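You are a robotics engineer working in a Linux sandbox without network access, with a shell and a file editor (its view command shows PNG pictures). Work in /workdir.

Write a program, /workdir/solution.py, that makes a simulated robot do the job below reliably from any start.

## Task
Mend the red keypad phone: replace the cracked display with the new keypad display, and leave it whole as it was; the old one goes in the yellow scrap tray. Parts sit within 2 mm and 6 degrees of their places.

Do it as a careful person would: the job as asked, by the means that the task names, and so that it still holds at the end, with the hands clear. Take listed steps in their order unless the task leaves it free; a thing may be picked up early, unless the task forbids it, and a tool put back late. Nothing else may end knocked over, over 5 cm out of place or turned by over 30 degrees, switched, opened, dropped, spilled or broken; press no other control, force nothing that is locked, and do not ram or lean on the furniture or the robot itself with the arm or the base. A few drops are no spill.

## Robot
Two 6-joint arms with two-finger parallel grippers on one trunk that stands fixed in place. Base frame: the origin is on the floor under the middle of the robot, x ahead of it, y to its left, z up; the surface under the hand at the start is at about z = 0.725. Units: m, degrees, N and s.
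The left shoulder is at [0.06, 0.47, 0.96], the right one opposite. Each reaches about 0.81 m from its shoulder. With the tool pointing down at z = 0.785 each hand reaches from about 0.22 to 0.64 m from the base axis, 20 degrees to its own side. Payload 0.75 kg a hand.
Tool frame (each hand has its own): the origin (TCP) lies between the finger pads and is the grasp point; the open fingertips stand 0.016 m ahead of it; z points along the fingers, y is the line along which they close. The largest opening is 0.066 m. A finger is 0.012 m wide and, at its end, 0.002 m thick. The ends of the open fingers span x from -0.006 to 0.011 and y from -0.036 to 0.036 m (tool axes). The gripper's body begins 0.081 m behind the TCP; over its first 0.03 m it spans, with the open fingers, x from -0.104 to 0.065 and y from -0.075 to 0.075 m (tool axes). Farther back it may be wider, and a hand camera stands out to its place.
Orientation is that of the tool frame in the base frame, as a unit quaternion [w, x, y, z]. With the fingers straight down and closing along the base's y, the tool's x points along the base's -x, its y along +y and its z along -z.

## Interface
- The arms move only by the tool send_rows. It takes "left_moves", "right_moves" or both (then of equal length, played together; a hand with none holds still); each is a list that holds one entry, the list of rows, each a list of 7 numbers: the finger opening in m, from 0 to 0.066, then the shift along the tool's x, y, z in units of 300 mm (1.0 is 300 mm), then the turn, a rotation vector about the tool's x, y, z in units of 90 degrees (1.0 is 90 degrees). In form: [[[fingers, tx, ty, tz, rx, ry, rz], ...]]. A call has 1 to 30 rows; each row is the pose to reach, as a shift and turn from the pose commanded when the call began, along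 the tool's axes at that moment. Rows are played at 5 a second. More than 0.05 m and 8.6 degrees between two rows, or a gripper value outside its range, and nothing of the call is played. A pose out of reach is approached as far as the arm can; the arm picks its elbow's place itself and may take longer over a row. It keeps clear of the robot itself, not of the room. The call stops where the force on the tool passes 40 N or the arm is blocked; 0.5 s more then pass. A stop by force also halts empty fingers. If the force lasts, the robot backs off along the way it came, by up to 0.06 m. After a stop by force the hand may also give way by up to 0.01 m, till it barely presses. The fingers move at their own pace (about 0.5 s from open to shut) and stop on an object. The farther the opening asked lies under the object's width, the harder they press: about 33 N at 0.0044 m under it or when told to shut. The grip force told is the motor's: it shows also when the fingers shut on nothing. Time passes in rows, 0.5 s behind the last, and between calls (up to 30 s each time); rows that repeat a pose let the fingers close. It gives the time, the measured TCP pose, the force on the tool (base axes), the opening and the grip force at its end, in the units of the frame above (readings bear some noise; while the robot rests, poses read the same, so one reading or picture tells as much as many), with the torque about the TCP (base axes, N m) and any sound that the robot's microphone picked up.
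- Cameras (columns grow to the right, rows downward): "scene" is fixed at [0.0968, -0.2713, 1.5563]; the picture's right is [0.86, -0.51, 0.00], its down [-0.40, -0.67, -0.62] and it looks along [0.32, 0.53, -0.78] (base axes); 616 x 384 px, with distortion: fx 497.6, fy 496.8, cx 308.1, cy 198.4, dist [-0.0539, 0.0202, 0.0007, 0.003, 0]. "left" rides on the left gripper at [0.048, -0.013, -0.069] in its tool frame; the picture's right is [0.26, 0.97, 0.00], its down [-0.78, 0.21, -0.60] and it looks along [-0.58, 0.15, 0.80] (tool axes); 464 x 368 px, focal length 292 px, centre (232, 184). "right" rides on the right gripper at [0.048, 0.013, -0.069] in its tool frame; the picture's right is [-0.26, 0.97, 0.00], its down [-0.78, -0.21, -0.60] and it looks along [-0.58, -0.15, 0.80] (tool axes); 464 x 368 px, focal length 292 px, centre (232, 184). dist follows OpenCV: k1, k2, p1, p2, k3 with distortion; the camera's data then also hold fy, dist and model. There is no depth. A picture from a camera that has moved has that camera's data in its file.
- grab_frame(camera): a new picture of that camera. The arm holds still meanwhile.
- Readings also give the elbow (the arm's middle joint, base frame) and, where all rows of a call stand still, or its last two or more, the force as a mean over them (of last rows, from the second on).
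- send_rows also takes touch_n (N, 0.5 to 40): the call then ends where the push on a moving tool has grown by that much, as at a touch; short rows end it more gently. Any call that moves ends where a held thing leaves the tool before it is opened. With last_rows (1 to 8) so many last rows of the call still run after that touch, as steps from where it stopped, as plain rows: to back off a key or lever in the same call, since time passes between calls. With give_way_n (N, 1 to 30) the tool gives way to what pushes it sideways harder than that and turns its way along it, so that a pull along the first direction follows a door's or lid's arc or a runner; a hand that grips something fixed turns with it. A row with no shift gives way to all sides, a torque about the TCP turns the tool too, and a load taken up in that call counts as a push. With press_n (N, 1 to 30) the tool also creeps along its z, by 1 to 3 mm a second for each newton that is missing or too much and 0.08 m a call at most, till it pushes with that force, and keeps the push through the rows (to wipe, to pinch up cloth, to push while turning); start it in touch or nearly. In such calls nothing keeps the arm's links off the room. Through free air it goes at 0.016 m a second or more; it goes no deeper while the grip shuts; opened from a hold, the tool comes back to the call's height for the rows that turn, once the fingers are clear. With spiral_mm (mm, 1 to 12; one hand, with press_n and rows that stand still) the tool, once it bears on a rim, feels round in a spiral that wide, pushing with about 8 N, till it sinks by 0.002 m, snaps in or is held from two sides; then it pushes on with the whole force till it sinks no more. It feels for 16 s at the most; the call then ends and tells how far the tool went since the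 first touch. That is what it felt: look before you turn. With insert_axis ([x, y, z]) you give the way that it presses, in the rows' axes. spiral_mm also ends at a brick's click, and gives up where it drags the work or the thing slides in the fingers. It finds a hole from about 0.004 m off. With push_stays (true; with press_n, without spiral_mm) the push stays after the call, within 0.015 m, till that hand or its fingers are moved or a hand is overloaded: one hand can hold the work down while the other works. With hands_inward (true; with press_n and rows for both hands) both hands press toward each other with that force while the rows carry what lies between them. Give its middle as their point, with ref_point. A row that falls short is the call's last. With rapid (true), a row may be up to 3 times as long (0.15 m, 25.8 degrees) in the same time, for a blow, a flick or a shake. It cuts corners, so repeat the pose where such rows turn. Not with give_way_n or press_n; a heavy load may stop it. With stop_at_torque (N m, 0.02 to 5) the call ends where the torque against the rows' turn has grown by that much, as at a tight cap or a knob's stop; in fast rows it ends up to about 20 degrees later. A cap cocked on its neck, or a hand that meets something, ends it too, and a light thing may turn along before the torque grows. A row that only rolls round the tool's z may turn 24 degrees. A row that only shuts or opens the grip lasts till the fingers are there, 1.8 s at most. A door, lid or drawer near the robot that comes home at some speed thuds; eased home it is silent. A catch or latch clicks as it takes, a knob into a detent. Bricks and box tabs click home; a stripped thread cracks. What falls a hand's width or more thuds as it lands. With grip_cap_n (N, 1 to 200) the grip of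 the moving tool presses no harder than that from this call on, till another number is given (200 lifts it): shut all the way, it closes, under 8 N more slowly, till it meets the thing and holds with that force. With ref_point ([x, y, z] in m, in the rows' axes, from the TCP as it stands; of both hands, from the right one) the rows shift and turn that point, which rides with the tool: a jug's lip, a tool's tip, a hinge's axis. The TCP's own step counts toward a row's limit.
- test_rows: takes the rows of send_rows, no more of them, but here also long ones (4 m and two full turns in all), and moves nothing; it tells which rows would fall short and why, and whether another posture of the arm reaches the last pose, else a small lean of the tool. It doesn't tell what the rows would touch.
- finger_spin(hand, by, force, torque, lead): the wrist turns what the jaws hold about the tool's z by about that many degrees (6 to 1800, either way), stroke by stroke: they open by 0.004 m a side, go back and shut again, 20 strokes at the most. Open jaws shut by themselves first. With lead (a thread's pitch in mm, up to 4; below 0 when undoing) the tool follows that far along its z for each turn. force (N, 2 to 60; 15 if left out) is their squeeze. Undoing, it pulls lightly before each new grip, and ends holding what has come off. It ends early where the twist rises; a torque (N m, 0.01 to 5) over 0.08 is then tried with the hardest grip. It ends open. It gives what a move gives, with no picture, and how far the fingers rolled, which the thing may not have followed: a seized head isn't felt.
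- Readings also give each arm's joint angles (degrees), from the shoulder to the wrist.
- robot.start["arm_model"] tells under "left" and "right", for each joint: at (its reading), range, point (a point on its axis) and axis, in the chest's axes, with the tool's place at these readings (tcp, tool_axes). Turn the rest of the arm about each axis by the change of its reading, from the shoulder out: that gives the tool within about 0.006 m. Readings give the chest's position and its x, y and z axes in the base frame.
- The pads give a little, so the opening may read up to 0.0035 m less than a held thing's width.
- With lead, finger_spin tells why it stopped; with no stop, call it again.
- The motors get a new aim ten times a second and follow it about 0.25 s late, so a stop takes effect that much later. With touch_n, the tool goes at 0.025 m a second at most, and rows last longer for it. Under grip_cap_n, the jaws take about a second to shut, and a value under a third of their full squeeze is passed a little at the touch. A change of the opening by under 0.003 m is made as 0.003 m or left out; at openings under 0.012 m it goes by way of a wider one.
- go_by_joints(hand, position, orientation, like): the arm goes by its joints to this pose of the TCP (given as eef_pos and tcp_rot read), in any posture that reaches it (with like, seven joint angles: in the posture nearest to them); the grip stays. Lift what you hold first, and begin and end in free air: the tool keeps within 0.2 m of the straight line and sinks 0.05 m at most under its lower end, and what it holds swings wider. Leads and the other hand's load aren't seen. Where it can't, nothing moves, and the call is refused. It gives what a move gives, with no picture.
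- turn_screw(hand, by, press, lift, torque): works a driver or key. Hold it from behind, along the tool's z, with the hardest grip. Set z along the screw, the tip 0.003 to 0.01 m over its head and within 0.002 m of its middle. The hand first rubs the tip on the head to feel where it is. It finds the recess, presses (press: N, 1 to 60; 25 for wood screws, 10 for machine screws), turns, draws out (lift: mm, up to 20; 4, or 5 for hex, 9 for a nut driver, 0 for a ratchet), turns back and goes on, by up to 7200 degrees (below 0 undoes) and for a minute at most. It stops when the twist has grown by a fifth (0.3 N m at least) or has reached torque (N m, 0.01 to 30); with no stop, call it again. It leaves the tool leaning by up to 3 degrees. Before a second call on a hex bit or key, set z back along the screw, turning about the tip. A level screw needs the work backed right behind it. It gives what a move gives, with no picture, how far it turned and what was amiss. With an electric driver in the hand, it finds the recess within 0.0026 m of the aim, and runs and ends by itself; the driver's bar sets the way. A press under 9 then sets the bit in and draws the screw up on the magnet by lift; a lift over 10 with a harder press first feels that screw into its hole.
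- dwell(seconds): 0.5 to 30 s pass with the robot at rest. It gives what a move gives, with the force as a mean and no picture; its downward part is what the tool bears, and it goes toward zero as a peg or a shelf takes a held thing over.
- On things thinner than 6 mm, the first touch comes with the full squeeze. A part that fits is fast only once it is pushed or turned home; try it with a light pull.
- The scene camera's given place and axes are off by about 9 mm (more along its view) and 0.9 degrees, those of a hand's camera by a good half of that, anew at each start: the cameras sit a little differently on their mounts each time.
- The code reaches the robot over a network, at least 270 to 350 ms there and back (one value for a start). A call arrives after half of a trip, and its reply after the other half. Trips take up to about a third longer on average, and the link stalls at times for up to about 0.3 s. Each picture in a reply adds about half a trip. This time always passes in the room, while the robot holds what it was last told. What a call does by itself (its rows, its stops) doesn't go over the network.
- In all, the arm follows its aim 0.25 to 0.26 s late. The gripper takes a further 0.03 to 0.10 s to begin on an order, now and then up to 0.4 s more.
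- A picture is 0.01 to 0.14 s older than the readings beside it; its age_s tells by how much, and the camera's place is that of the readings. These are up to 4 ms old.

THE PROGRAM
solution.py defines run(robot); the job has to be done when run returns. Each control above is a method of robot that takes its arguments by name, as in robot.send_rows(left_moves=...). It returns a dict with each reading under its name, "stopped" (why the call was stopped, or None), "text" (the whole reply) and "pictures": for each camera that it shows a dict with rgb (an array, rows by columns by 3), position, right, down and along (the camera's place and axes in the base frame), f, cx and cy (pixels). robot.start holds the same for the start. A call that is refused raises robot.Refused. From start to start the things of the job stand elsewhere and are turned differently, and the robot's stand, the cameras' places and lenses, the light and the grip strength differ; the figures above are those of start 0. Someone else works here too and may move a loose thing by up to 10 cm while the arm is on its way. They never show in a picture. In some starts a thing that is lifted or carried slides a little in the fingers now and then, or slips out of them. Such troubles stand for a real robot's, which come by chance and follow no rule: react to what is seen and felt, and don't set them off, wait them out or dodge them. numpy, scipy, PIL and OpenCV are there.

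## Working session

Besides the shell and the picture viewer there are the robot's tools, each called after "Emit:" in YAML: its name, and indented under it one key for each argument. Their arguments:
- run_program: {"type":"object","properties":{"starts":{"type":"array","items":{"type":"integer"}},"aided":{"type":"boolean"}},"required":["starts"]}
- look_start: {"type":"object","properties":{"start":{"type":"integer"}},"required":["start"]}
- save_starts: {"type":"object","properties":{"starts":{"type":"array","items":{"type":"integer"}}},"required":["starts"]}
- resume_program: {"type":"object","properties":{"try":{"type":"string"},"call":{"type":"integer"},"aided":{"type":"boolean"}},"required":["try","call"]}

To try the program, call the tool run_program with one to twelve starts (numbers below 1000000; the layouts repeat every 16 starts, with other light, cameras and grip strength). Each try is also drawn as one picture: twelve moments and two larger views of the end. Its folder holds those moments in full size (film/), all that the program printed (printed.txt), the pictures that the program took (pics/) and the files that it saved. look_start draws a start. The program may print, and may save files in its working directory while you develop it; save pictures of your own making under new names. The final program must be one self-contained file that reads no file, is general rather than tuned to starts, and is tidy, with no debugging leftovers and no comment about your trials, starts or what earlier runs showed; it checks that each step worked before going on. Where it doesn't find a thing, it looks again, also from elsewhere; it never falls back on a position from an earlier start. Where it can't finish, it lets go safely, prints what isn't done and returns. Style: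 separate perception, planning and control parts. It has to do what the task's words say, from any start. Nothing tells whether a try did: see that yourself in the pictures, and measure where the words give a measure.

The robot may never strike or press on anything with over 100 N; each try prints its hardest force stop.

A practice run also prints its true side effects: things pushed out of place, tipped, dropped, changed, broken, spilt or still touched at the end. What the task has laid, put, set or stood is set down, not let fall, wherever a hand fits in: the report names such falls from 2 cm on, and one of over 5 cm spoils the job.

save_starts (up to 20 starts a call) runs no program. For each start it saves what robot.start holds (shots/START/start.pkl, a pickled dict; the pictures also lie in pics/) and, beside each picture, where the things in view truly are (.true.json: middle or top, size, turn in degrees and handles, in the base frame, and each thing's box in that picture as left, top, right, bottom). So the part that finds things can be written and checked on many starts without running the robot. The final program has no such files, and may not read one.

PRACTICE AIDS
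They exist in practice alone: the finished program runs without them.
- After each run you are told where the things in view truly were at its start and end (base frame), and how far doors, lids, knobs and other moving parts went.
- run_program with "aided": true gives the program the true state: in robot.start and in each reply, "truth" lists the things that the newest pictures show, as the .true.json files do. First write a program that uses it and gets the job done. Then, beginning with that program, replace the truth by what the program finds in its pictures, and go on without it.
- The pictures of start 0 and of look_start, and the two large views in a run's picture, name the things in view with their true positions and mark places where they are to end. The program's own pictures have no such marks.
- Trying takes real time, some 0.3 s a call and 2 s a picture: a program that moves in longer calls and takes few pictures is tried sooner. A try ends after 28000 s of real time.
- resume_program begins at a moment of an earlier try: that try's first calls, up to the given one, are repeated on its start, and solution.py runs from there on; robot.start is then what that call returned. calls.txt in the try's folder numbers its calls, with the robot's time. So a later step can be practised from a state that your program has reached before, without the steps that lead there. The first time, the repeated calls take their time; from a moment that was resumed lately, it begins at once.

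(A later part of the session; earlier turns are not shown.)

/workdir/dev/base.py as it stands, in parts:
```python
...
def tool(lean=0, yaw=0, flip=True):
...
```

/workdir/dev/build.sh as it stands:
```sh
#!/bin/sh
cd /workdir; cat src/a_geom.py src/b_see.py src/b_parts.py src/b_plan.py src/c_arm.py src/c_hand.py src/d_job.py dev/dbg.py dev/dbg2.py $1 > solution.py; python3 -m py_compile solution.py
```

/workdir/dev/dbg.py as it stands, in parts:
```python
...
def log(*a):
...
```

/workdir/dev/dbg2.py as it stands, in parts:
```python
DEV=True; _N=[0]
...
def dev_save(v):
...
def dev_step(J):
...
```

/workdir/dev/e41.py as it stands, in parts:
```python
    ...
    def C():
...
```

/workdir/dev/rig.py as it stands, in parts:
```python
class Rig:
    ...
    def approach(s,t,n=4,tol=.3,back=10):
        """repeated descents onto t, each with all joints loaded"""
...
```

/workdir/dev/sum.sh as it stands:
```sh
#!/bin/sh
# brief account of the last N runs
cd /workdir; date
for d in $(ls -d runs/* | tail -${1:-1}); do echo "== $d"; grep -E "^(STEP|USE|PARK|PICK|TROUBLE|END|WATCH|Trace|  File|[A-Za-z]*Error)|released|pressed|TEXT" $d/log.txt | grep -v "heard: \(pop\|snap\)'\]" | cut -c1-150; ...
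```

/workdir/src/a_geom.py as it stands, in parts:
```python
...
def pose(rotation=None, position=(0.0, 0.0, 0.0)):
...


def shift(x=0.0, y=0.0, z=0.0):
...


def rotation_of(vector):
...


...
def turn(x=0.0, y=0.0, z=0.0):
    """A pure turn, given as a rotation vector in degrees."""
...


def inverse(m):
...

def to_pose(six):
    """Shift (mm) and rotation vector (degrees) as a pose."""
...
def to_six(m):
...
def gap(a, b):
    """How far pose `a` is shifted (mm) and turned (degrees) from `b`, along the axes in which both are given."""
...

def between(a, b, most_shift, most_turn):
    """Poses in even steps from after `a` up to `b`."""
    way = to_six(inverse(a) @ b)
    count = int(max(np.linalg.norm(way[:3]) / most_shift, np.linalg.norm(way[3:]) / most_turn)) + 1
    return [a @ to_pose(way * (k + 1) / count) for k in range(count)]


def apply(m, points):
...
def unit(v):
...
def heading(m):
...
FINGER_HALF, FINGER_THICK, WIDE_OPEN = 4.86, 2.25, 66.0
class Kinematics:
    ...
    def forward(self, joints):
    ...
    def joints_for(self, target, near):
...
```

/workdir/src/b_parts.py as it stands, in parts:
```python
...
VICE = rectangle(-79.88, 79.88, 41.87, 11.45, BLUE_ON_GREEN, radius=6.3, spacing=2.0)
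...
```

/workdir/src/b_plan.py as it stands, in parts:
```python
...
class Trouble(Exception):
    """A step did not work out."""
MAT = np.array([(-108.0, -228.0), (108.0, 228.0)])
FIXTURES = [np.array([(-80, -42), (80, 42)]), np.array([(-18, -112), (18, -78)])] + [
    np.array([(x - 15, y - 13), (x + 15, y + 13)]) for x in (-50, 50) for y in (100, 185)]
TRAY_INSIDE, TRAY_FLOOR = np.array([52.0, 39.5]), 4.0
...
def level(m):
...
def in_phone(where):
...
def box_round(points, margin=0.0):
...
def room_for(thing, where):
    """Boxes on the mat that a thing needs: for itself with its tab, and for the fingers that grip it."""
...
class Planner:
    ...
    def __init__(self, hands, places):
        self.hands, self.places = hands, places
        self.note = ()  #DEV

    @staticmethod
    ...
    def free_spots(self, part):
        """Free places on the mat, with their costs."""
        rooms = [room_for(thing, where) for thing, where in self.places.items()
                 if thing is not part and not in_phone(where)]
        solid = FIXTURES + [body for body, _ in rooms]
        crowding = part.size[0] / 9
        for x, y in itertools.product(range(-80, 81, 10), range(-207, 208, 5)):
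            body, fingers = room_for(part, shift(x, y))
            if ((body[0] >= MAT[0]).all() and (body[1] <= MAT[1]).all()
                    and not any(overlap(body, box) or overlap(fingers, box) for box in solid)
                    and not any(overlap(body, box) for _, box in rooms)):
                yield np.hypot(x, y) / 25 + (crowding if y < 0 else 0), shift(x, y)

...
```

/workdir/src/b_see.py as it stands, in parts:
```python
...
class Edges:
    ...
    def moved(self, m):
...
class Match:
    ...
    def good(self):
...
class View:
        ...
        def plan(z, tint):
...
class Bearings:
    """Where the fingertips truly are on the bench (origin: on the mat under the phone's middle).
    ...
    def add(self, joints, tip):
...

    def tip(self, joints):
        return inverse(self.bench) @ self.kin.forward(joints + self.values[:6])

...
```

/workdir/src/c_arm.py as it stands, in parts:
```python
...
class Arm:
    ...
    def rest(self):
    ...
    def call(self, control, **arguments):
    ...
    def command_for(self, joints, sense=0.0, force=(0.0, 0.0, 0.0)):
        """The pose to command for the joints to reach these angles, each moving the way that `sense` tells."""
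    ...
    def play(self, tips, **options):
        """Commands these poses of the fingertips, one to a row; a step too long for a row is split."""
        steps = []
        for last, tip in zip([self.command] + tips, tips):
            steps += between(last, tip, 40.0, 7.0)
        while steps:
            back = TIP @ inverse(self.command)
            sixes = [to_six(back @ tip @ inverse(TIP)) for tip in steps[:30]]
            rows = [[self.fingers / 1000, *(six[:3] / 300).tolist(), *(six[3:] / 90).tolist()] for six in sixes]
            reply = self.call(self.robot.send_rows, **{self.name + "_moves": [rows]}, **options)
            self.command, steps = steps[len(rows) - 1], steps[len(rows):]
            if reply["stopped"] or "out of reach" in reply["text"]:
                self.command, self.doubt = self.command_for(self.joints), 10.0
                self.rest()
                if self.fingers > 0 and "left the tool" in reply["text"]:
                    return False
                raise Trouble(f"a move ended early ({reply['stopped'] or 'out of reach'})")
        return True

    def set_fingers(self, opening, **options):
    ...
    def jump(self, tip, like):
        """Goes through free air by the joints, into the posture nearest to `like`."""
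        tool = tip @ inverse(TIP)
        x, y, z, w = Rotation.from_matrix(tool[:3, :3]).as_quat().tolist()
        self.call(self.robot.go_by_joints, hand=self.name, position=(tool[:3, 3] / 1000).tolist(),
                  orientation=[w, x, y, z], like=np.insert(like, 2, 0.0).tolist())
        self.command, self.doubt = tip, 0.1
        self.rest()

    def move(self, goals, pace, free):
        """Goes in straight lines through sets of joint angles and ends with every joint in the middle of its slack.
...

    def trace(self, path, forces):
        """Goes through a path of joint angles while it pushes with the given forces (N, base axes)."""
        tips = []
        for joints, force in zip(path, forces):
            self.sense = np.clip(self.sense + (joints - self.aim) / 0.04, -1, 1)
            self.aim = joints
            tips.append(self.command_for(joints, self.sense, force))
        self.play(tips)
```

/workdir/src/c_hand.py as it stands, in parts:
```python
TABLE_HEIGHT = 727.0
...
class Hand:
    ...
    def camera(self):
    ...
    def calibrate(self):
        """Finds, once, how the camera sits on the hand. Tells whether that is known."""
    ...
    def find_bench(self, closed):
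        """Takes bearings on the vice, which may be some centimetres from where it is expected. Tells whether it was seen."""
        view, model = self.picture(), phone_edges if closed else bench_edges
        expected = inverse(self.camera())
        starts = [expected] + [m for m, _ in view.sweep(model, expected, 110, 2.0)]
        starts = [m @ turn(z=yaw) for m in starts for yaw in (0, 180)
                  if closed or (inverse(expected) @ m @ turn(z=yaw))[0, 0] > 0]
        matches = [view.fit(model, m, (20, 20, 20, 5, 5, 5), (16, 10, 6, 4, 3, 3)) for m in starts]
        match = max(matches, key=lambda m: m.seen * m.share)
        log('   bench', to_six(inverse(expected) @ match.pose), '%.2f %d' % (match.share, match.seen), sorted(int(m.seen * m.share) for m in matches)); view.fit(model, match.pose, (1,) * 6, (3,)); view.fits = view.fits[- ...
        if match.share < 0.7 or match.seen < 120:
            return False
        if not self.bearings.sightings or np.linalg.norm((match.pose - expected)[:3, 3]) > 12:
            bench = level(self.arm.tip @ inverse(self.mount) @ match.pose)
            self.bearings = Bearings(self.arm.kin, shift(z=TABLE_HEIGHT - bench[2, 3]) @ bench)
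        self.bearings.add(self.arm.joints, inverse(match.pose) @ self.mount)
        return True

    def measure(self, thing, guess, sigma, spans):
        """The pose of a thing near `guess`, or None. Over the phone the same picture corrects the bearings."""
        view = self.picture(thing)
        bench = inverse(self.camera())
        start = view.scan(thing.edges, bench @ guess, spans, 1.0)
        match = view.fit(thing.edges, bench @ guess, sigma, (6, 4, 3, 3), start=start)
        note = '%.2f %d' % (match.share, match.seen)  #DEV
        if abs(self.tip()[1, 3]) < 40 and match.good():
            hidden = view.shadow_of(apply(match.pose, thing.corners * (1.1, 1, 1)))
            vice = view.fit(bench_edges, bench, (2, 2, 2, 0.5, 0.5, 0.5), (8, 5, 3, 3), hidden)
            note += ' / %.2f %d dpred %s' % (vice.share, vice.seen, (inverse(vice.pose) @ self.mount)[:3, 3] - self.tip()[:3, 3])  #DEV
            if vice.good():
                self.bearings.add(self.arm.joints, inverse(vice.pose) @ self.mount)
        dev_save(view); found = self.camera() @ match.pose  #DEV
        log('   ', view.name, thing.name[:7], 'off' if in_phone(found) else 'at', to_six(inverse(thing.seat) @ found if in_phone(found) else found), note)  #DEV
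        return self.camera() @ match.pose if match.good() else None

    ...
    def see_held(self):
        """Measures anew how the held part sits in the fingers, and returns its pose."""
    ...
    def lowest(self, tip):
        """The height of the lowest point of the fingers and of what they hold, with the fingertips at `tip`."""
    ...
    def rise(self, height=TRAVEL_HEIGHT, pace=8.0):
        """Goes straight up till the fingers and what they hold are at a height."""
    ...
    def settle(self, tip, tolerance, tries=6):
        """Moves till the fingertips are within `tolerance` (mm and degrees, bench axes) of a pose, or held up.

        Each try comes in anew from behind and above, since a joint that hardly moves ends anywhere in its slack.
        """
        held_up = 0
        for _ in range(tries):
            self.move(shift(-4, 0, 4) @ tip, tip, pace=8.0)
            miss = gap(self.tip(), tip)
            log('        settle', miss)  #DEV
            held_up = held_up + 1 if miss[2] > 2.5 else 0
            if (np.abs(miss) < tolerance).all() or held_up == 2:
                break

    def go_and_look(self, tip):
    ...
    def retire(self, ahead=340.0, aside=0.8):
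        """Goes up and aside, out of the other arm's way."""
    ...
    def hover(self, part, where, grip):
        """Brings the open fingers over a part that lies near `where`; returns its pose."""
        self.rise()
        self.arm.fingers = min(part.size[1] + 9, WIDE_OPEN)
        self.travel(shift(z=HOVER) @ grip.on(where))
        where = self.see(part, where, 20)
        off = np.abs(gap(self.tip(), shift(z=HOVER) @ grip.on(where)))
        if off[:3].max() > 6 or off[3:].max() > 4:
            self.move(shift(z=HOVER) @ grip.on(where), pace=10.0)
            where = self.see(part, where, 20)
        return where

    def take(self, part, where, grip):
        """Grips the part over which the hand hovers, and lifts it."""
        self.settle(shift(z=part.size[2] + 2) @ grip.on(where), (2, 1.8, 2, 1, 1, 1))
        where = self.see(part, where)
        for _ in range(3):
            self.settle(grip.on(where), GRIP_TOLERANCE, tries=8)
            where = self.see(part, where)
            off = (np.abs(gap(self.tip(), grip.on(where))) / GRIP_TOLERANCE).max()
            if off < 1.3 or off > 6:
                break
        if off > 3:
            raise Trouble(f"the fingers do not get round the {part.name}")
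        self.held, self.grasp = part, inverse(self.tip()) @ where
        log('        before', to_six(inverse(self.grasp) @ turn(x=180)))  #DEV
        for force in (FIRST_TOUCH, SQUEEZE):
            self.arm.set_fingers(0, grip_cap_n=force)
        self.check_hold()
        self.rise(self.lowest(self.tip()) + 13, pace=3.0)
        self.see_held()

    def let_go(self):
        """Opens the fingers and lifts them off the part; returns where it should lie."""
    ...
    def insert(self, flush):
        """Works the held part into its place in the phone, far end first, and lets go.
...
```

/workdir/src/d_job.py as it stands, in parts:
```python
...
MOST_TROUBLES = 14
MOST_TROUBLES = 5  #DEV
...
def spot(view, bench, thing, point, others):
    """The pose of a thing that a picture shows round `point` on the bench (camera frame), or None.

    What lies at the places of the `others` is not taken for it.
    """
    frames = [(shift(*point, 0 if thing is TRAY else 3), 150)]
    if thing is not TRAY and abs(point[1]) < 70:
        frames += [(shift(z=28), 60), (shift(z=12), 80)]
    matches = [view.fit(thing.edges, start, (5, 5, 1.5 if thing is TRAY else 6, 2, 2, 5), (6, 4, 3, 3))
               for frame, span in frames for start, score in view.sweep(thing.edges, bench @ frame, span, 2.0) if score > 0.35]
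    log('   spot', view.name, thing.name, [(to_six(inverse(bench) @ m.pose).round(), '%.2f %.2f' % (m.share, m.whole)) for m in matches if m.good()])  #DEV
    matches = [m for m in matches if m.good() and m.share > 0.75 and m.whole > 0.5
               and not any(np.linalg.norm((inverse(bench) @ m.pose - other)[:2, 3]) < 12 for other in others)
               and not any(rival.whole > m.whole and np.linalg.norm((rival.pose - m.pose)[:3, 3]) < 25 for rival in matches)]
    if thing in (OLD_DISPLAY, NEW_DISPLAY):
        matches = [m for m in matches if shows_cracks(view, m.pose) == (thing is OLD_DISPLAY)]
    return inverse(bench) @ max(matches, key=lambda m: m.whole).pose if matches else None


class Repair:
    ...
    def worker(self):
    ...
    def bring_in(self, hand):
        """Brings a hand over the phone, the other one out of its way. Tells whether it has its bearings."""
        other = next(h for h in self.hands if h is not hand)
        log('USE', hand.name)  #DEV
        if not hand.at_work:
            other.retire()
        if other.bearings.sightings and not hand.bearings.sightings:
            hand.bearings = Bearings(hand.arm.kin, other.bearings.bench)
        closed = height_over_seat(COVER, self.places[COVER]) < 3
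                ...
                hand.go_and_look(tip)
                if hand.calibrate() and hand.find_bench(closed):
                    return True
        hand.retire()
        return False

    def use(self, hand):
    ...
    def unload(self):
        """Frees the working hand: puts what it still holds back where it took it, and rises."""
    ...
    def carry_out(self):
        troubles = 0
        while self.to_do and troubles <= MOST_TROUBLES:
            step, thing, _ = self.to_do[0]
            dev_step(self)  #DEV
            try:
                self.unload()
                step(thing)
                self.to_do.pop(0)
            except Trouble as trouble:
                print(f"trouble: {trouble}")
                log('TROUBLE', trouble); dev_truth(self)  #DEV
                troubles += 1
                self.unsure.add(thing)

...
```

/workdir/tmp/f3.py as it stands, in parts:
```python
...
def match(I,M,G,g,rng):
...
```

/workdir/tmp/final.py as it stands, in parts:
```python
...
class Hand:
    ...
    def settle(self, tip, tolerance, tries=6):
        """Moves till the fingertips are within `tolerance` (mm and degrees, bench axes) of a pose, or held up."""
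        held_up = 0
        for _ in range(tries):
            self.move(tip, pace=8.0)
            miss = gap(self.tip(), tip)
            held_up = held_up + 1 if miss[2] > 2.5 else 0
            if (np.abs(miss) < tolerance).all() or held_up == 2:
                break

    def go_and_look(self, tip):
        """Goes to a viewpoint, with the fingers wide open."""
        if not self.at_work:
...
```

```bash
cd /workdir; mkdir -p old/src4; cp src/*.py old/src4/; python3 - <<'EOF'
import re
def sub(path, a, b, n=1):
    s=open(path).read()
    assert s.count(a)>=1, (path,a)
    assert n!=1 or s.count(a)==1, (path,a,s.count(a))
    open(path,'w').write(s.replace(a,b))

sub('src/c_arm.py', '''        self.call(self.robot.go_by_joints, hand=self.name, position=(tool[:3, 3] / 1000).tolist(),
                  orientation=[w, x, y, z], like=np.insert(like, 2, 0.0).tolist())
        self.command, self.doubt = tip, 0.1
        self.rest()
''', '''        reply = self.call(self.robot.go_by_joints, hand=self.name, position=(tool[:3, 3] / 1000).tolist(),
                          orientation=[w, x, y, z], like=np.insert(like, 2, 0.0).tolist())
        self.command, self.doubt = tip, 0.1
        self.rest()
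        self.check(reply)
''')
sub('src/c_arm.py', '''            if reply["stopped"] or "out of reach" in reply["text"]:
                self.command, self.doubt = self.command_for(self.joints), 10.0
                self.rest()
                if self.fingers > 0 and "left the tool" in reply["text"]:
                    return False
                raise Trouble(f"a move ended early ({reply['stopped'] or 'out of reach'})")
        return True
''', '''            if not self.check(reply):
                return False
        return True

    def check(self, reply):
        """Whether a move went its whole way. Only a thing that is let go of may end it early."""
        if not reply["stopped"] and "out of reach" not in reply["text"]:
            return True
        self.command, self.doubt = self.command_for(self.joints), 10.0
        self.rest()
        if self.fingers > 0 and "left the tool" in reply["text"]:
            return False
        raise Trouble(f"a move ended early ({reply['stopped'] or 'out of reach'})")
''')
sub('src/c_arm.py', '''    def trace(self, path, forces):''', '''    def approach(self, joints):
        """Comes to joint angles anew from behind and above, since a joint that hardly moves ends anywhere in its slack.

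        The way back in is gone by the joints, which is more exact than rows are.
        """
        tip = self.kin.forward(joints)
        outward = unit(apply(tip, self.kin.wrist) - self.kin.shoulder)
        self.move([self.kin.joints_for(shift(*((0, 0, 3) - 2.5 * outward)) @ tip, joints)], 8.0, True)
        for sense in (np.clip((joints - self.joints) / 0.04, -1, 1), 0.0):
            self.jump(self.command_for(joints, sense), joints)

    def trace(self, path, forces):''')

sub('src/a_geom.py', '''def between(a, b''', '''def offset(m, six):
    """The pose whose gap from `m` is `six`."""
    return pose(rotation_of(np.radians(six[3:])) @ m[:3, :3], m[:3, 3] + six[:3])


def between(a, b''')

sub('src/c_hand.py', '''        """Moves till the fingertips are within `tolerance` (mm and degrees, bench axes) of a pose, or held up.

        Each try comes in anew from behind and above, since a joint that hardly moves ends anywhere in its slack.
        """
        held_up = 0
        for _ in range(tries):
            self.move(shift(-4, 0, 4) @ tip, tip, pace=8.0)
            miss = gap(self.tip(), tip)
            log('        settle', miss)  #DEV
            held_up = held_up + 1 if miss[2] > 2.5 else 0
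            if (np.abs(miss) < tolerance).all() or held_up == 2:
                break
''', '''        """Moves till the fingertips are within `tolerance` (mm and degrees, bench axes) of a pose, or held up."""
        aim, held_up = tip, 0
        for count in range(tries):
            self.arm.approach(self.bearings.joints_for(aim, self.arm.joints))
            miss = gap(self.tip(), tip)
            log('        settle', count, miss)  #DEV
            held_up = held_up + 1 if miss[2] > 2.5 else 0
            if (np.abs(miss) < tolerance).all() or held_up == 2:
                break
            aim = offset(aim, -np.clip(miss, -1.5, 1.5) / (count + 2))
''')
sub('src/c_hand.py', '''min(part.size[1] + 9, WIDE_OPEN)''', '''min(part.size[1] + (18 if in_phone(where) else 11), WIDE_OPEN)''')
sub('src/c_hand.py', '''        self.rise(self.lowest(self.tip()) + 13, pace=3.0)
        self.see_held()
''', '''        gripped = self.tip()
        self.move(shift(z=13) @ gripped, pace=3.0, free=False)
        log('        lift', gap(self.tip(), gripped), self.arm.force)  #DEV
        if gap(self.tip(), gripped)[2] < 3:
            self.let_go()
            raise Trouble(f"the {part.name} does not come off")
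        self.rise(self.lowest(gripped) + 13, pace=3.0)
        self.see_held()
''')
sub('src/c_hand.py', '''        if abs(self.tip()[1, 3]) < 40 and match.good():''', '''        if (np.abs(self.tip()[:2, 3]) < (70, 40)).all() and match.good():''')
sub('src/c_hand.py', '''            if vice.good():
''', '''            if vice.share < 0.6:
                dev_save(view); log('    vice', note)  #DEV
                raise Trouble("the vice is not where it was")
            if vice.good():
''')
sub('src/c_hand.py', '''        """Takes bearings on the vice, which may be some centimetres from where it is expected. Tells whether it was seen."""''',
'''        """The pose of the vice, which may be some centimetres from where the bearings put it, or None."""''')
sub('src/c_hand.py', '''        if match.share < 0.7 or match.seen < 120:
            return False
        if not self.bearings.sightings or np.linalg.norm((match.pose - expected)[:3, 3]) > 12:
            bench = level(self.arm.tip @ inverse(self.mount) @ match.pose)
            self.bearings = Bearings(self.arm.kin, shift(z=TABLE_HEIGHT - bench[2, 3]) @ bench)
        self.bearings.add(self.arm.joints, inverse(match.pose) @ self.mount)
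        return True
''', '''        return self.camera() @ match.pose if match.share > 0.7 and match.seen > 120 else None

    def take_bearings(self, tip):
        """Notes that the fingertips are seen to be at `tip`."""
        if not self.bearings.sightings:
            bench = level(self.arm.tip @ inverse(tip))
            self.bearings = Bearings(self.arm.kin, shift(z=TABLE_HEIGHT - bench[2, 3]) @ bench)
        self.bearings.add(self.arm.joints, tip)
''')
sub('src/c_hand.py', '''self.bearings.add(self.arm.joints, inverse(vice.pose) @ self.mount)''', '''self.take_bearings(inverse(vice.pose) @ self.mount)''')
sub('src/b_see.py', '''    def tip(self, joints):
        return inverse(self.bench)''', '''    def follow(self, moved):
        """Takes the bench's frame along with a vice that has moved."""
        self.first, self.bench = self.first @ to_pose(self.values[6:]) @ moved, self.bench @ moved
        self.values[6:] = 0
        self.sightings = [(joints, inverse(moved) @ tip) for joints, tip in self.sightings]

    def tip(self, joints):
        return inverse(self.bench)''')
sub('src/d_job.py', '''                if hand.calibrate() and hand.find_bench(closed):
                    return True
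        hand.retire()
        return False
''', '''                vice = hand.find_bench(closed) if hand.calibrate() else None
                if vice is not None:
                    tip = inverse(vice) @ hand.tip()
                    allowance = 3 if hand.bearings.sightings else 25 if other.bearings.sightings else 45
                    if np.linalg.norm((apply(vice, VICE.points) - VICE.points)[:, :2], axis=1).max() > allowance:
                        self.follow(shift(*vice[:2, 3]) @ turn(z=heading(vice)))
                    hand.take_bearings(tip)
                    return True
        hand.retire()
        return False

    def follow(self, moved):
        """Takes the bench's frame along with a vice that has moved; the mat and what lies on it stay behind."""
        log('FOLLOW', to_six(moved))  #DEV
        for hand in self.hands:
            hand.bearings.follow(moved)
        self.plan.mat = inverse(moved) @ self.plan.mat
        self.places.update({thing: inverse(moved) @ where for thing, where in self.places.items() if not in_phone(where)})
''')
sub('src/d_job.py', '''        troubles = 0
        while self.to_do and troubles <= MOST_TROUBLES:
            step, thing, _ = self.to_do[0]
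            dev_step(self)  #DEV
            try:
                self.unload()
                step(thing)
                self.to_do.pop(0)
''', '''        troubles, smooth = 0, True
        while self.to_do and troubles <= MOST_TROUBLES:
            step, thing, _ = self.to_do[0]
            dev_step(self)  #DEV
            try:
                self.unload()
                if not smooth and self.worker():
                    self.bring_in(self.worker())
                step(thing)
                self.to_do.pop(0)
                smooth = True
''')
sub('src/d_job.py', '''                troubles += 1
''', '''                troubles, smooth = troubles + 1, False
''')
sub('src/d_job.py', 'm.share > 0.75 and', 'm.share > 0.65 and')
sub('src/b_plan.py', '''        self.hands, self.places = hands, places
''', '''        self.hands, self.places = hands, places
        self.mat = shift()
''')
sub('src/b_plan.py', '''FIXTURES = [np.array([(-80, -42), (80, 42)]), np.array([(-18, -112), (18, -78)])] + [
    np.array([(x - 15, y - 13), (x + 15, y + 13)]) for x in (-50, 50) for y in (100, 185)]''',
'''PADS = [np.array([(-18, -112), (18, -78)])] + [
    np.array([(x - 15, y - 13), (x + 15, y + 13)]) for x in (-50, 50) for y in (100, 185)]''')
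sub('src/b_plan.py', '''        rooms = [room_for(thing, where) for thing, where in self.places.items()
                 if thing is not part and not in_phone(where)]
        solid = FIXTURES + [body for body, _ in rooms]
''', '''        onto_mat = inverse(self.mat)
        rooms = [room_for(thing, onto_mat @ where) for thing, where in self.places.items()
                 if thing is not part and not in_phone(where)]
        solid = PADS + [box_round(apply(onto_mat, VICE.points))] + [body for body, _ in rooms]
''')
sub('src/b_plan.py', '''(crowding if y < 0 else 0), shift(x, y)''', '''(crowding if y < 0 else 0), self.mat @ shift(x, y)''')
EOF
dev/build.sh dev/m0.py
```

```text
(no output)
```

Emit:
run_program:
  starts: [13,1,4,6]
  aided: true

```text
start 13: the program ran to its end; ended at 491 s after 339 calls; force stops 0; side effects: none; picture: runs/056_start13/film.png
truly, at the start (base frame, m): new keypad display middle [0.417, -0.125, 0.738], turned -90.0 degrees; grey keypad middle [0.392, -0.03, 0.763], turned -90.0 degrees; keypad phone body middle [0.42, -0.03, 0.753], turned -90.0 degrees; red front cover middle [0.42, -0.03, 0.76], turned -90.0 degrees; cracked display middle [0.441, -0.03, 0.758], turned -90.0 degrees; scrap top [0.331, -0.156, 0.733], turned -179.0 degrees; phone vice middle [0.42, -0.03, 0.742], turned -90.0 degrees; green repair mat middle [0.42, -0.03, 0.73], turned -90.0 degrees; charger switch middle [0.575, -0.35, 0.747], turned to -12.0 degrees (shut -12.0, open 12.0); battery charger middle [0.62, -0.32, 0.737], turned -90.0 degrees; yellow scrap tray middle [0.331, -0.156, 0.74], turned -179.0 degrees; red screwdriver middle [0.62, -0.187, 0.732], turned -86.0 degrees; spare battery middle [0.6, 0.065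, 0.727], turned -84.0 degrees; spare battery middle [0.612, -0.02, 0.727], turned -93.0 degrees; spare battery middle [0.624, -0.105, 0.727], turned -88.0 degrees; battery charger cord middle [0.779, -0.312, 0.734]
truly, at the end (base frame, m): new keypad display middle [0.44, -0.028, 0.758], turned -90.0 degrees; grey keypad middle [0.391, -0.028, 0.763], turned -90.0 degrees; keypad phone body middle [0.419, -0.028, 0.753], turned -90.0 degrees; steel display bezel middle [0.44, -0.028, 0.76], turned -90.0 degrees; red front cover middle [0.419, -0.028, 0.76], turned -90.0 degrees; cracked display middle [0.331, -0.152, 0.735], turned -179.0 degrees; scrap top [0.331, -0.156, 0.733], turned -179.0 degrees; charger switch middle [0.575, -0.35, 0.747], turned to -12.0 degrees (shut -12.0, open 12.0); yellow scrap tray middle [0.331, -0.156, 0.74], turned -179.0 degrees; battery charger middle [0.62, -0.32, 0.737], turned -90.0 degrees; stand rest middle [0.703, 0.392, 0.764], turned to 0.0 degrees (shut -15.0, open 30.0); cleaning brush middle [0.68, 0.475, 0.735], turned -136.0 degrees; phone vice middle [0.419, -0.028, 0.742], turned -90.0 degrees; green repair mat middle [0.42, -0.03, 0.73], turned -90.0 degrees
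truly, parts that move: charger switch turns from -12 (shut) to 12 (open) degrees: -12 at the start, -12 to -12 on the way, -12 at the end; stand rest turns from -15 (shut) to 30 (open) degrees: 0 at the start, 0 to 0 on the way, 0 at the end

start 1: the program ran to its end; ended at 568 s after 390 calls; force stops 0; side effects: none; picture: runs/056_start1/film.png
truly, at the start (base frame, m): new keypad display middle [0.467, -0.025, 0.738], turned -90.0 degrees; grey keypad middle [0.443, 0.07, 0.763], turned -90.0 degrees; keypad phone body middle [0.47, 0.07, 0.753], turned -90.0 degrees; steel display bezel middle [0.492, 0.07, 0.76], turned -90.0 degrees; red front cover middle [0.47, 0.07, 0.76], turned -90.0 degrees; cracked display middle [0.492, 0.07, 0.758], turned -90.0 degrees; scrap top [0.47, -0.11, 0.733], turned -90.0 degrees; yellow scrap tray middle [0.47, -0.11, 0.74], turned -90.0 degrees; phone vice middle [0.47, 0.07, 0.742], turned -90.0 degrees; green repair mat middle [0.47, 0.07, 0.73], turned -90.0 degrees; charger switch middle [0.625, -0.25, 0.747], turned to -12.0 degrees (shut -12.0, open 12.0); battery charger middle [0.67, -0.22, 0.737], turned -90.0 degrees; red screwdriver middle [0.67, -0.087, 0.732], turned -86.0 degrees; spare battery middle [0.65, 0.165, 0.727], turned -84.0 degrees; spare battery middle [0.662, 0.08, 0.727], turned -93.0 degrees; spare battery middle [0.674, -0.005, 0.727], turned -88.0 degrees
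truly, at the end (base frame, m): new keypad display middle [0.491, 0.07, 0.758], turned -90.0 degrees; grey keypad middle [0.442, 0.07, 0.763], turned -90.0 degrees; keypad phone body middle [0.47, 0.07, 0.753], turned -90.0 degrees; steel display bezel middle [0.491, 0.07, 0.76], turned -90.0 degrees; red front cover middle [0.47, 0.07, 0.76], turned -90.0 degrees; cracked display middle [0.474, -0.113, 0.735], turned -138.0 degrees; scrap top [0.47, -0.109, 0.733], turned -90.0 degrees; yellow scrap tray middle [0.47, -0.109, 0.74], turned -90.0 degrees; charger switch middle [0.625, -0.25, 0.747], turned to -12.0 degrees (shut -12.0, open 12.0); phone vice middle [0.47, 0.07, 0.742], turned -90.0 degrees; green repair mat middle [0.47, 0.07, 0.73], turned -90.0 degrees; small seal ring middle [0.671, 0.47, 0.727], turned -90.0 degrees; heat knob middle [0.663, -0.557, 0.761], turned to 0.0 degrees (shut 0.0, open 120.0); battery charger middle [0.67, -0.22, 0.737], turned -90.0 degrees
truly, parts that move: charger switch turns from -12 (shut) to 12 (open) degrees: -12 at the start, -12 to -12 on the way, -12 at the end; heat knob turns from 0 (shut) to 120 (open) degrees: 0 at the start, 0 to 0 on the way, 0 at the end
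trouble: the cracked display cannot be laid in the tray from this grip
trouble: the cracked display is not where it was set down

start 4: the program ran to its end; ended at 465 s after 326 calls; force stops 0; side effects: none; picture: runs/056_start4/film.png
truly, at the start (base frame, m): new keypad display middle [0.317, -0.075, 0.738], turned -90.0 degrees; grey keypad middle [0.292, 0.02, 0.763], turned -90.0 degrees; keypad phone body middle [0.32, 0.02, 0.753], turned -90.0 degrees; steel display bezel middle [0.341, 0.02, 0.76], turned -90.0 degrees; red front cover middle [0.32, 0.02, 0.76], turned -90.0 degrees; cracked display middle [0.341, 0.02, 0.758], turned -90.0 degrees; scrap top [0.332, -0.166, 0.733], turned -81.0 degrees; charger switch middle [0.475, -0.3, 0.747], turned to -12.0 degrees (shut -12.0, open 12.0); phone vice middle [0.32, 0.02, 0.742], turned -90.0 degrees; yellow scrap tray middle [0.332, -0.166, 0.74], turned -81.0 degrees; battery charger middle [0.52, -0.27, 0.737], turned -90.0 degrees; green repair mat middle [0.32, 0.02, 0.73], turned -90.0 degrees; red screwdriver middle [0.52, -0.137, 0.732], turned -86.0 degrees; spare battery middle [0.5, 0.115, 0.727], turned -84.0 degrees; spare battery middle [0.512, 0.03, 0.727], turned -93.0 degrees; spare battery middle [0.524, -0.055, 0.727], turned -88.0 degrees
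truly, at the end (base frame, m): new keypad display middle [0.341, 0.02, 0.758], turned -90.0 degrees; grey keypad middle [0.292, 0.02, 0.763], turned -90.0 degrees; steel display bezel middle [0.342, 0.02, 0.76], turned -90.0 degrees; red front cover middle [0.32, 0.02, 0.76], turned -90.0 degrees; cracked display middle [0.334, -0.159, 0.735], turned -176.0 degrees; scrap top [0.332, -0.166, 0.733], turned -80.0 degrees; charger switch middle [0.475, -0.3, 0.747], turned to -12.0 degrees (shut -12.0, open 12.0); battery charger middle [0.52, -0.27, 0.737], turned -90.0 degrees; yellow scrap tray middle [0.332, -0.166, 0.74], turned -80.0 degrees; heat knob middle [0.513, -0.607, 0.761], turned to 0.0 degrees (shut 0.0, open 120.0); red screwdriver middle [0.52, -0.137, 0.732], turned -86.0 degrees; phone vice middle [0.32, 0.02, 0.742], turned -90.0 degrees; green repair mat middle [0.32, 0.02, 0.73], turned -90.0 degrees; battery charger cord middle [0.679, -0.262, 0.734]; tub lid middle [0.72, -0.4, 0.756], turned -90.0 degrees
truly, parts that move: charger switch turns from -12 (shut) to 12 (open) degrees: -12 at the start, -12 to -12 on the way, -12 at the end; heat knob turns from 0 (shut) to 120 (open) degrees: 0 at the start, 0 to 0 on the way, 0 at the end

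start 6: the program ran to its end; ended at 460 s after 334 calls; force stops 0; side effects: none; picture: runs/056_start6/film.png
truly, at the start (base frame, m): new keypad display middle [0.417, -0.025, 0.738], turned -90.0 degrees; grey keypad middle [0.392, 0.07, 0.763], turned -90.0 degrees; keypad phone body middle [0.42, 0.07, 0.753], turned -90.0 degrees; steel display bezel middle [0.441, 0.07, 0.76], turned -90.0 degrees; red front cover middle [0.42, 0.07, 0.76], turned -90.0 degrees; cracked display middle [0.441, 0.07, 0.758], turned -90.0 degrees; scrap top [0.325, -0.052, 0.733], turned 5.0 degrees; phone vice middle [0.42, 0.07, 0.742], turned -90.0 degrees; green repair mat middle [0.42, 0.07, 0.73], turned -90.0 degrees; yellow scrap tray middle [0.325, -0.052, 0.74], turned 5.0 degrees; spare battery middle [0.6, 0.165, 0.727], turned -84.0 degrees; spare battery middle [0.612, 0.08, 0.727], turned -93.0 degrees; spare battery middle [0.624, -0.005, 0.727], turned -88.0 degrees; charger switch middle [0.575, -0.25, 0.747], turned to -12.0 degrees (shut -12.0, open 12.0); red screwdriver middle [0.62, -0.087, 0.732], turned -86.0 degrees; yellow cleaning sponge middle [0.715, 0.115, 0.733]
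truly, at the end (base frame, m): new keypad display middle [0.441, 0.07, 0.758], turned -90.0 degrees; grey keypad middle [0.392, 0.07, 0.763], turned -90.0 degrees; keypad phone body middle [0.42, 0.07, 0.753], turned -90.0 degrees; steel display bezel middle [0.441, 0.07, 0.76], turned -90.0 degrees; red front cover middle [0.42, 0.07, 0.76], turned -90.0 degrees; cracked display middle [0.326, -0.056, 0.735], turned -7.0 degrees; scrap top [0.325, -0.052, 0.733], turned 5.0 degrees; charger switch middle [0.575, -0.25, 0.747], turned to -12.0 degrees (shut -12.0, open 12.0); heat knob middle [0.613, -0.557, 0.761], turned to 0.0 degrees (shut 0.0, open 120.0); phone vice middle [0.42, 0.07, 0.742], turned -90.0 degrees; green repair mat middle [0.42, 0.07, 0.73], turned -90.0 degrees; battery charger middle [0.62, -0.22, 0.737], turned -90.0 degrees; yellow scrap tray middle [0.325, -0.052, 0.74], turned 5.0 degrees; spare battery middle [0.6, 0.165, 0.727], turned -84.0 degrees; stand rest middle [0.703, 0.492, 0.764], turned to 0.0 degrees (shut -15.0, open 30.0)
truly, parts that move: charger switch turns from -12 (shut) to 12 (open) degrees: -12 at the start, -12 to -12 on the way, -12 at the end; stand rest turns from -15 (shut) to 30 (open) degrees: 0 at the start, 0 to 0 on the way, 0 at the end; heat knob turns from 0 (shut) to 120 (open) degrees: 0 at the start, 0 to 0 on the way, 0 at the end
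trouble: the fingers do not hold the bezel
trouble: a move ended early (stopped in row 1 (left hand): the held thing left the tool; the commanded pose is now the measured one)
```

```bash
cd /workdir; dev/sum.sh 4 | grep -v "^STEP\|^USE" ; cat > dev/settles.py <<'EOF'
import sys,re,numpy as np
np.set_printoptions(precision=2,suppress=True,linewidth=160)
for d in sys.argv[1:]:
    M=[];C=[];L=[]
    for l in open(d+'/log.txt'):
        m=re.match(r'\s+settle (\d) \[(.*)\]',l)
        if m: C.append(int(m[1])); M.append(np.array(m[2].split(),float))
        m=re.match(r'\s+lift \[(.*?)\]',l)
        if m: L.append(float(m[1].split()[2]))
    M=np.array(M);C=np.array(C)
    print(d,len(M),(C==0).sum(),'first mean',M[C==0].mean(0)[:3],'sd',M[C==0].std(0)[:3],'later sd',M[C>0].std(0)[:3],'max',np.abs(M).max(0)[:3],'lift min',min(L))
EOF
python3 dev/settles.py runs/056*
```

```text
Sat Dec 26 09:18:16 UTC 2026
== runs/056_start1
PARK cover left 12 [  0. 143.] cost 5.8 left spare [64, 161, 64, 59] clear [134, 132, 134, 137]
PARK keypad with the key board left 9 [ 0. 73.] cost 2.9 left spare [76, 109, 76, 69] clear [108, 136, 108, 113]
PARK bezel left 15 [-70. -77.] cost 11.3 left spare [54, 48, 54, 47] clear [156, 62, 156, 160]
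PICK cracked display left 33 cost 26.3 left spare [94, 40] clear [142, 112]
TROUBLE the cracked display cannot be laid in the tray from this grip
PICK cracked display left 33 cost 25.8 left spare [93, 41] clear [143, 110]
TROUBLE the cracked display is not where it was set down
PICK new display left 30 cost 20.3 left spare [26, 89, 82] clear [116, 143, 145]
      released [-0.03 -0.18 -0.06 -0.2 ] flush [0.39 0.46 0.27 0.34]
PICK bezel left 15 cost 1.2 left spare [49, 55, 48] clear [64, 156, 160]
      released [1.35 1.17 1.11 0.93] flush [0.23 0.39 0.55 0.71]
      pressed 1.0499999999999998 [ 0.04 -0.06  0.04 -0.06]
PICK keypad with the key board left 9 cost 0.0 left spare [107, 76, 69] clear [141, 110, 115]
      released [-0.21 -0.11  0.15  0.25] flush [ 0.26 -0.16  0.14 -0.28]
PICK cover left 12 cost 0.1 left spare [158, 64, 59] clear [137, 136, 139]
      released [1.22 1.08 1.21 1.07] flush [0.25 0.32 0.18 0.25]
      pressed 1.0499999999999998 [-0.04  0.06 -0.    0.09]
END DONE calls 390 real 503
== runs/056_start13
PARK cover left 27 [  0. 143.] cost 18.7 left spare [36, 161, 36, 33] clear [60, 55, 60, 62]
PARK keypad with the key board left 21 [ 0. 73.] cost 8.6 left spare [45, 94, 45, 40] clear [35, 65, 35, 38]
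PARK bezel right 15 [ 60. -77.] cost 10.4 right spare [59, 91, 59, 52] clear [109, 146, 109, 113]
PICK cracked display right 12 cost 0.5 right spare [52, 165] clear [114, 41]
PICK new display right 15 cost 0.7 right spare [149, 59, 52] clear [86, 111, 115]
      released [-0.21  0.06 -0.47 -0.19] flush [0.36 0.22 0.37 0.23]
PICK bezel right 15 cost 0.7 right spare [91, 60, 53] clear [148, 111, 115]
      released [1.13 1.04 1.26 1.17] flush [0.39 0.13 0.78 0.52]
      pressed 1.0499999999999998 [ 0.   -0.1   0.24  0.14]
PICK keypad with the key board left 21 cost 5.8 left spare [94, 44, 40] clear [67, 36, 39]
      released [0.03 0.14 0.04 0.15] flush [0.62 0.37 0.26 0.01]
PICK cover left 24 cost 11.1 left spare [158, 35, 32] clear [61, 62, 64]
      released [1.35 1.4  0.95 1.  ] flush [-0.05 -0.46  0.88  0.47]
      pressed 1.0499999999999998 [ 0.07  0.35 -0.35 -0.07]
END DONE calls 339 real 447
== runs/056_start4
PARK cover left 0 [22.7  84.33] cost 4.8 left spare [89, 146, 89, 85] clear [16, 17, 16, 19]
PARK keypad with the key board left 3 [ 30.84 144.61] cost 6.8 left spare [109, 197, 109, 104] clear [13, 18, 13, 18]
PARK bezel left -3 [ 19.15 199.28] cost 11.3 left spare [72, 230, 72, 66] clear [25, 15, 25, 30]
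PICK cracked display right 9 cost 0.1 right spare [58, 183] clear [18, 47]
PICK new display right 0 cost 7.4 right spare [133, 41, 35] clear [11, 33, 39]
      released [-0.18 -0.13 -0.24 -0.19] flush [0.87 0.68 0.88 0.69]
PICK bezel left -6 cost 7.8 left spare [243, 65, 58] clear [12, 31, 36]
      released [1.23 1.18 0.97 0.92] flush [0.49 0.25 0.62 0.39]
      pressed 1.0499999999999998 [-0.04  0.02 -0.05  0.01]
PICK keypad with the key board left 3 cost 2.5 left spare [195, 109, 104] clear [17, 12, 18]
      released [-0.31 -0.24  0.3   0.37] flush [0.55 0.52 0.14 0.11]
PICK cover left 0 cost 3.7 left spare [142, 91, 87] clear [13, 19, 22]
      released [1.63 1.84 0.97 1.18] flush [0.53 0.49 0.3  0.27]
      pressed 1.0499999999999998 [ 0.24  0.52 -0.2   0.09]
END DONE calls 326 real 442
== runs/056_start6
PARK cover left 9 [  0. 143.] cost 5.7 left spare [90, 187, 90, 85] clear [89, 94, 89, 92]
PARK keypad with the key board left 9 [ 0. 73.] cost 2.9 left spare [108, 143, 108, 101] clear [60, 90, 60, 65]
PARK bezel left 30 [ 60. -77.] cost 24.7 left spare [120, 34, 120, 114] clear [94, 129, 94, 95]
TROUBLE the fingers do not hold the bezel
      TEXT ['stopped in row 1 (left hand): the held thing left the tool; the commanded pose is now the measured one']
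TROUBLE a move ended early (stopped in row 1 (left hand): the held thing left the tool; the commanded pose is now the measured one)
PARK bezel left 30 [ 60. -77.] cost 25.0 left spare [121, 34, 119, 114] clear [93, 130, 94, 96]
PICK cracked display left -6 cost 14.2 left spare [35, 33] clear [139, 30]
PICK new display left 24 cost 7.9 left spare [39, 109, 102] clear [76, 97, 100]
      released [ 0.11 -0.12  0.24  0.01] flush [0.24 0.23 0.15 0.14]
PICK bezel left 27 cost 14.8 left spare [30, 115, 109] clear [131, 95, 98]
      released [1.16 1.15 1.2  1.19] flush [0.23 0.24 0.5  0.51]
      pressed 1.0499999999999998 [-0.04 -0.03  0.09  0.1 ]
PICK keypad with the key board left 9 cost 0.0 left spare [145, 108, 102] clear [90, 60, 65]
      released [ 0.   -0.1   0.04 -0.07] flush [0.22 0.03 0.25 0.05]
PICK cover left 9 cost 0.0 left spare [192, 90, 85] clear [89, 90, 93]
      released [1.21 1.44 1.02 1.26] flush [0.37 0.26 0.17 0.06]
      pressed 1.0499999999999998 [-0.07  0.26 -0.19  0.13]
END DONE calls 334 real 435
runs/056_start1 57 30 first mean [-0.31  0.56 -0.2 ] sd [0.58 0.69 0.68] later sd [0.59 0.62 0.71] max [1.62 2.12 2.25] lift min 10.2
runs/056_start13 42 27 first mean [-0.36 -0.16 -0.34] sd [0.57 0.84 0.56] later sd [0.5  0.7  0.49] max [1.71 1.76 1.22] lift min 9.26
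runs/056_start4 41 26 first mean [-0.25 -0.05 -0.26] sd [0.54 0.87 0.34] later sd [0.64 1.23 0.38] max [1.44 2.04 0.92] lift min 11.05
runs/056_start6 41 28 first mean [-0.31  0.39 -0.42] sd [0.63 0.73 0.46] later sd [0.51 0.6  0.69] max [1.63 1.99 2.08] lift min 11.8
```

```bash
cd /workdir; head -24 runs/056_start4/log.txt | cut -c1-200; grep -n FOLLOW runs/056*/log.txt; echo; awk '/STEP 5 /,/STEP 8 /' runs/056_start1/log.txt | grep -v "truth \(grey\|keypad\|steel\|red\|new\)" | cut -c1-190
```

```text
STEP 0 survey scrap tray call 0 t 0.0
   scene 0.98 [342.  44. 727.   0.   0.   0.]
USE left
        travel [-0.09 -0.52 -0.31 -0.13 -0.04  0.09]
   mount [-3.78 -1.09  4.71  0.03  0.04  0.21] 0.97 112 [0.14 0.08 0.26 0.27 0.27 0.2 ]
   bench [-25.29 -35.59   2.73  -1.34  -1.29  -1.79] 0.98 661 [11, 17, 126, 146, 347, 384, 384, 645, 645, 645]
FOLLOW [-25.29 -35.59   0.     0.     0.    -1.77]
        travel [-0.32  0.46  0.41  0.2   0.11 -0.1 ]
   spot v003 scrap tray [(array([  14., -188.,   -2.,    4.,    0.,    9.]), '0.98 0.89'), (array([  14., -188.,   -2.,   -0.,    7., -170.]), '0.98 0.89')]
STEP 1 survey new display call 7 t 11.1
        travel [-0.21  1.25 -0.87  0.38  0.06  0.06]
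   spot v004 new display [(array([  2., -96.,   8.,  -0.,   0.,  -0.]), '0.99 0.99'), (array([  3., -96.,   7.,  -0.,  -0., 180.]), '0.79 0.79')]
STEP 2 take_off cover call 9 t 13.3
PARK cover left 0 [22.7  84.33] cost 4.8 left spare [89, 146, 89, 85] clear [16, 17, 16, 19]
        travel [ 0.11  0.79 -1.48  0.04 -0.04  0.09]
    v005 cover off [ 0.04  0.17  0.4  -0.04  0.12 -0.01] 0.87 218 / 1.00 111 dpred [-1.09 -0.51  0.68]
        settle 0 [-0.49  1.36 -0.11  0.23  0.09  0.03]
    v006 cover off [ 0.43  0.05  0.47  0.07  0.28 -0.02] 0.87 224 / 1.00 112 dpred [ 0.64 -0.88  0.28]
        settle 0 [-0.26  0.11  0.68 -0.02 -0.04  0.04]
        settle 1 [-0.11  0.48 -0.82 -0.02  0.08 -0.07]
        settle 2 [-0.49 -0.31 -0.01 -0.02  0.08  0.04]
    v007 cover off [ 0.24  0.1   0.42  0.19  0.17 -0.04] 0.89 229 / 1.00 100 dpred [-0.22  0.2  -0.19]
        before [-0.53 -0.15  2.35 -0.16 -0.08  0.06]
      TEXT ['heard: pop']
runs/056_start4/log.txt:7:FOLLOW [-25.29 -35.59   0.     0.     0.    -1.77]

STEP 5 scrap cracked display call 118 t 168.4
        rise [ 1.08 -1.49 -1.37 -0.24 -0.23  0.06]
PICK cracked display left 33 cost 26.3 left spare [94, 40] clear [142, 112]
        travel [ 0.94 -0.03  0.33 -0.15  0.2  -0.04]
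    v023 cracked off [-0.04  0.07  0.36  0.11  0.15  0.05] 0.97 182 / 1.00 346 dpred [-0.59  0.56 -0.33]
        settle 0 [ 0.05  0.64  0.19 -0.19 -0.03  0.08]
    v024 cracked off [-0.06  0.07  0.29  0.03  0.22  0.02] 0.98 184 / 1.00 278 dpred [-0.24 -0.   -0.08]
        settle 0 [-0.91  1.66 -0.6   0.39  0.18  0.1 ]
        settle 1 [-0.36  0.41 -0.63  0.05 -0.08 -0.36]
        settle 2 [ 0.33 -0.86 -0.75 -0.19  0.07  0.04]
        settle 3 [ 0.56 -1.2   0.39 -0.27 -0.08 -0.1 ]
        settle 4 [ 1.28 -1.06  0.7  -0.01 -0.18 -0.15]
        settle 5 [ 0.35 -0.27  0.98 -0.16 -0.08 -0.07]
        settle 6 [ 0.65 -0.8  -0.13  0.03 -0.07  0.11]
    v025 cracked off [-0.08  0.05  0.25 -0.01  0.25  0.04] 0.97 182 / 1.00 254 dpred [ 0.07 -0.03  0.05]
        before [  0.72  -0.81   4.91  -0.03 -33.21   0.01]
        lift [ 0.   -0.48 12.01 -0.22  0.1  -0.07] [ 1.4  0.  -1.2]
    v026 cracked off [ 0.01 -0.6  12.58 -0.76 -1.83  0.12] 0.86 127 / 0.97 217 dpred [-0.5   0.22 -0.22]
        grasp [  0.63   0.04   4.65   0.65 -31.08  -0.05] op 34.8 F [ 1.4  0.  -1.2]
TROUBLE the cracked display cannot be laid in the tray from this grip
      truth white key board [0.473, 0.143, 0.732] -90.0 0
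      truth cracked display [0.492, 0.069, 0.77] -90.0 3
      truth phone vice [0.47, 0.07, 0.742] -90.0 0
      truth yellow scrap tray [0.47, -0.11, 0.74] -90.0 0
STEP 6 scrap cracked display call 151 t 213.2
        rise [-0.82 -0.1   0.18 -0.07  0.14  0.21]
        travel [-0.77  1.13 -0.17  0.25  0.26  0.15]
        settle 0 [-0.08  1.08 -0.34  0.19  0.27  0.37]
        down [-0.45  0.02  0.8  -0.13  0.13  0.29] [-1.8  2.4  0.6]
        rise [-0.33  1.55 -1.94  0.33  0.11  0.08]
USE left
        travel [-0.52  0.42 -0.96 -0.03 -0.03 -0.06]
   bench [-0.84 -0.22 -0.38  0.08  0.07  0.07] 1.00 385 [162, 162, 385, 385, 385]
        travel [ 0.4   1.73  2.59 -0.06  0.08  0.22]
   spot v028 cracked display [(array([24.,  1., 27., -0.,  1.,  0.]), '0.98 0.98'), (array([  25.,    0.,   26.,   -1.,   -1., -180.]), '0.76 0.76'), (array([24.,  1., 28.,  0.,  0.,  0.]), 
PICK cracked display left 33 cost 25.8 left spare [93, 41] clear [143, 110]
        travel [ 0.59 -0.52  1.14  0.07 -0.08  0.05]
    v029 cracked off [ 0.01  0.09  0.34 -0.02  0.4   0.33] 0.98 183 / 1.00 344 dpred [ 0.09 -0.45 -0.14]
        settle 0 [-0.42  0.25 -0.78 -0.02  0.17 -0.06]
    v030 cracked off [0.04 0.11 0.29 0.02 0.35 0.31] 0.98 184 / 1.00 273 dpred [0.14 0.2  0.3 ]
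        settle 0 [-0.95  0.35 -1.5   0.05  0.34  0.13]
        settle 1 [ 0.24  0.88 -0.41 -0.11 -0.13  0.32]
        settle 2 [ 0.01 -0.08  1.17  0.15  0.01 -0.2 ]
        settle 3 [ 0.13  0.13  0.49  0.16 -0.13 -0.2 ]
        settle 4 [ 1.26 -0.    0.62  0.22 -0.24 -0.42]
        settle 5 [-0.71  0.66 -0.56  0.06  0.12  0.13]
        settle 6 [ 0.94 -0.68  0.3  -0.02 -0.13 -0.01]
    v031 cracked off [ 0.05  0.09  0.2  -0.04  0.34  0.3 ] 0.97 182 / 1.00 253 dpred [-0.53 -0.12 -0.33]
        before [  0.37  -0.78   5.    -0.   -33.28   0.03]
        lift [ 0.2   0.34 11.88  0.07  0.1   0.13] [ 1.3 -0.3 -1.1]
    v032 cracked off [-0.21 -0.19 12.25 -0.03  0.76  0.35] 0.89 131 / 0.97 213 dpred [-0.14 -0.23  0.03]
        grasp [  1.47   0.08   4.91  -0.01 -33.63   0.1 ] op 34.8 F [ 1.3 -0.3 -1.1]
        rise [-0.52  0.66 -2.4   0.36  0.14 -0.02]
        travel [ 0.06  0.83 -0.49  0.24  0.11  0.08]
    v033 cracked at [   2.68 -186.03   50.99   -4.22  -15.48  -47.48] 0.82 121
        grasp [  1.55   0.07   5.     0.15 -32.67   0.  ] op 34.8 F [ 0.9 -0.7  0.3]
    v034 scrap t at [  -0.19 -180.21   -0.71    0.41   -0.74    0.09] 1.00 118
        settle 0 [-0.52  2.12 -2.25  0.48  0.29  0.13]
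        settle 1 [ 0.61  0.9  -0.97  0.2   0.03  0.19]
        down [ 0.37 -0.09  1.32 -0.33  0.11  0.18] [0.3 0.  2.2]
        rise [ 0.16  0.76 -0.98  0.05 -0.15  0.06]
    v035 cracked at [   3.43 -182.7     9.04   -6.03  -15.71  -48.41] 0.51 96
TROUBLE the cracked display is not where it was set down
      truth cracked display [0.474, -0.113, 0.735] -138.0 0
      truth yellow scrap tray [0.47, -0.109, 0.74] -90.0 0
      truth phone vice [0.47, 0.07, 0.742] -90.0 0
STEP 7 scrap cracked display call 213 t 300.8
        rise [ 0.19 -0.24 -0.71 -0.05  0.    0.1 ]
USE left
        travel [ 0.29 -0.79 -0.3  -0.02 -0.01  0.01]
   bench [-0.58  0.17  0.08  0.17  0.17  0.05] 0.99 382 [116, 116, 379, 379, 379]
        travel [-1.97  0.88 -1.17  0.29  0.19 -0.14]
   spot v037 cracked display [(array([   5., -184.,    5.,   -0.,   -0.,  -48.]), '0.99 0.99'), (array([   6., -185.,    5.,    0.,   -0.,  132.]), '0.75 0.75')]
STEP 8 fit new display call 218 t 311.9
```

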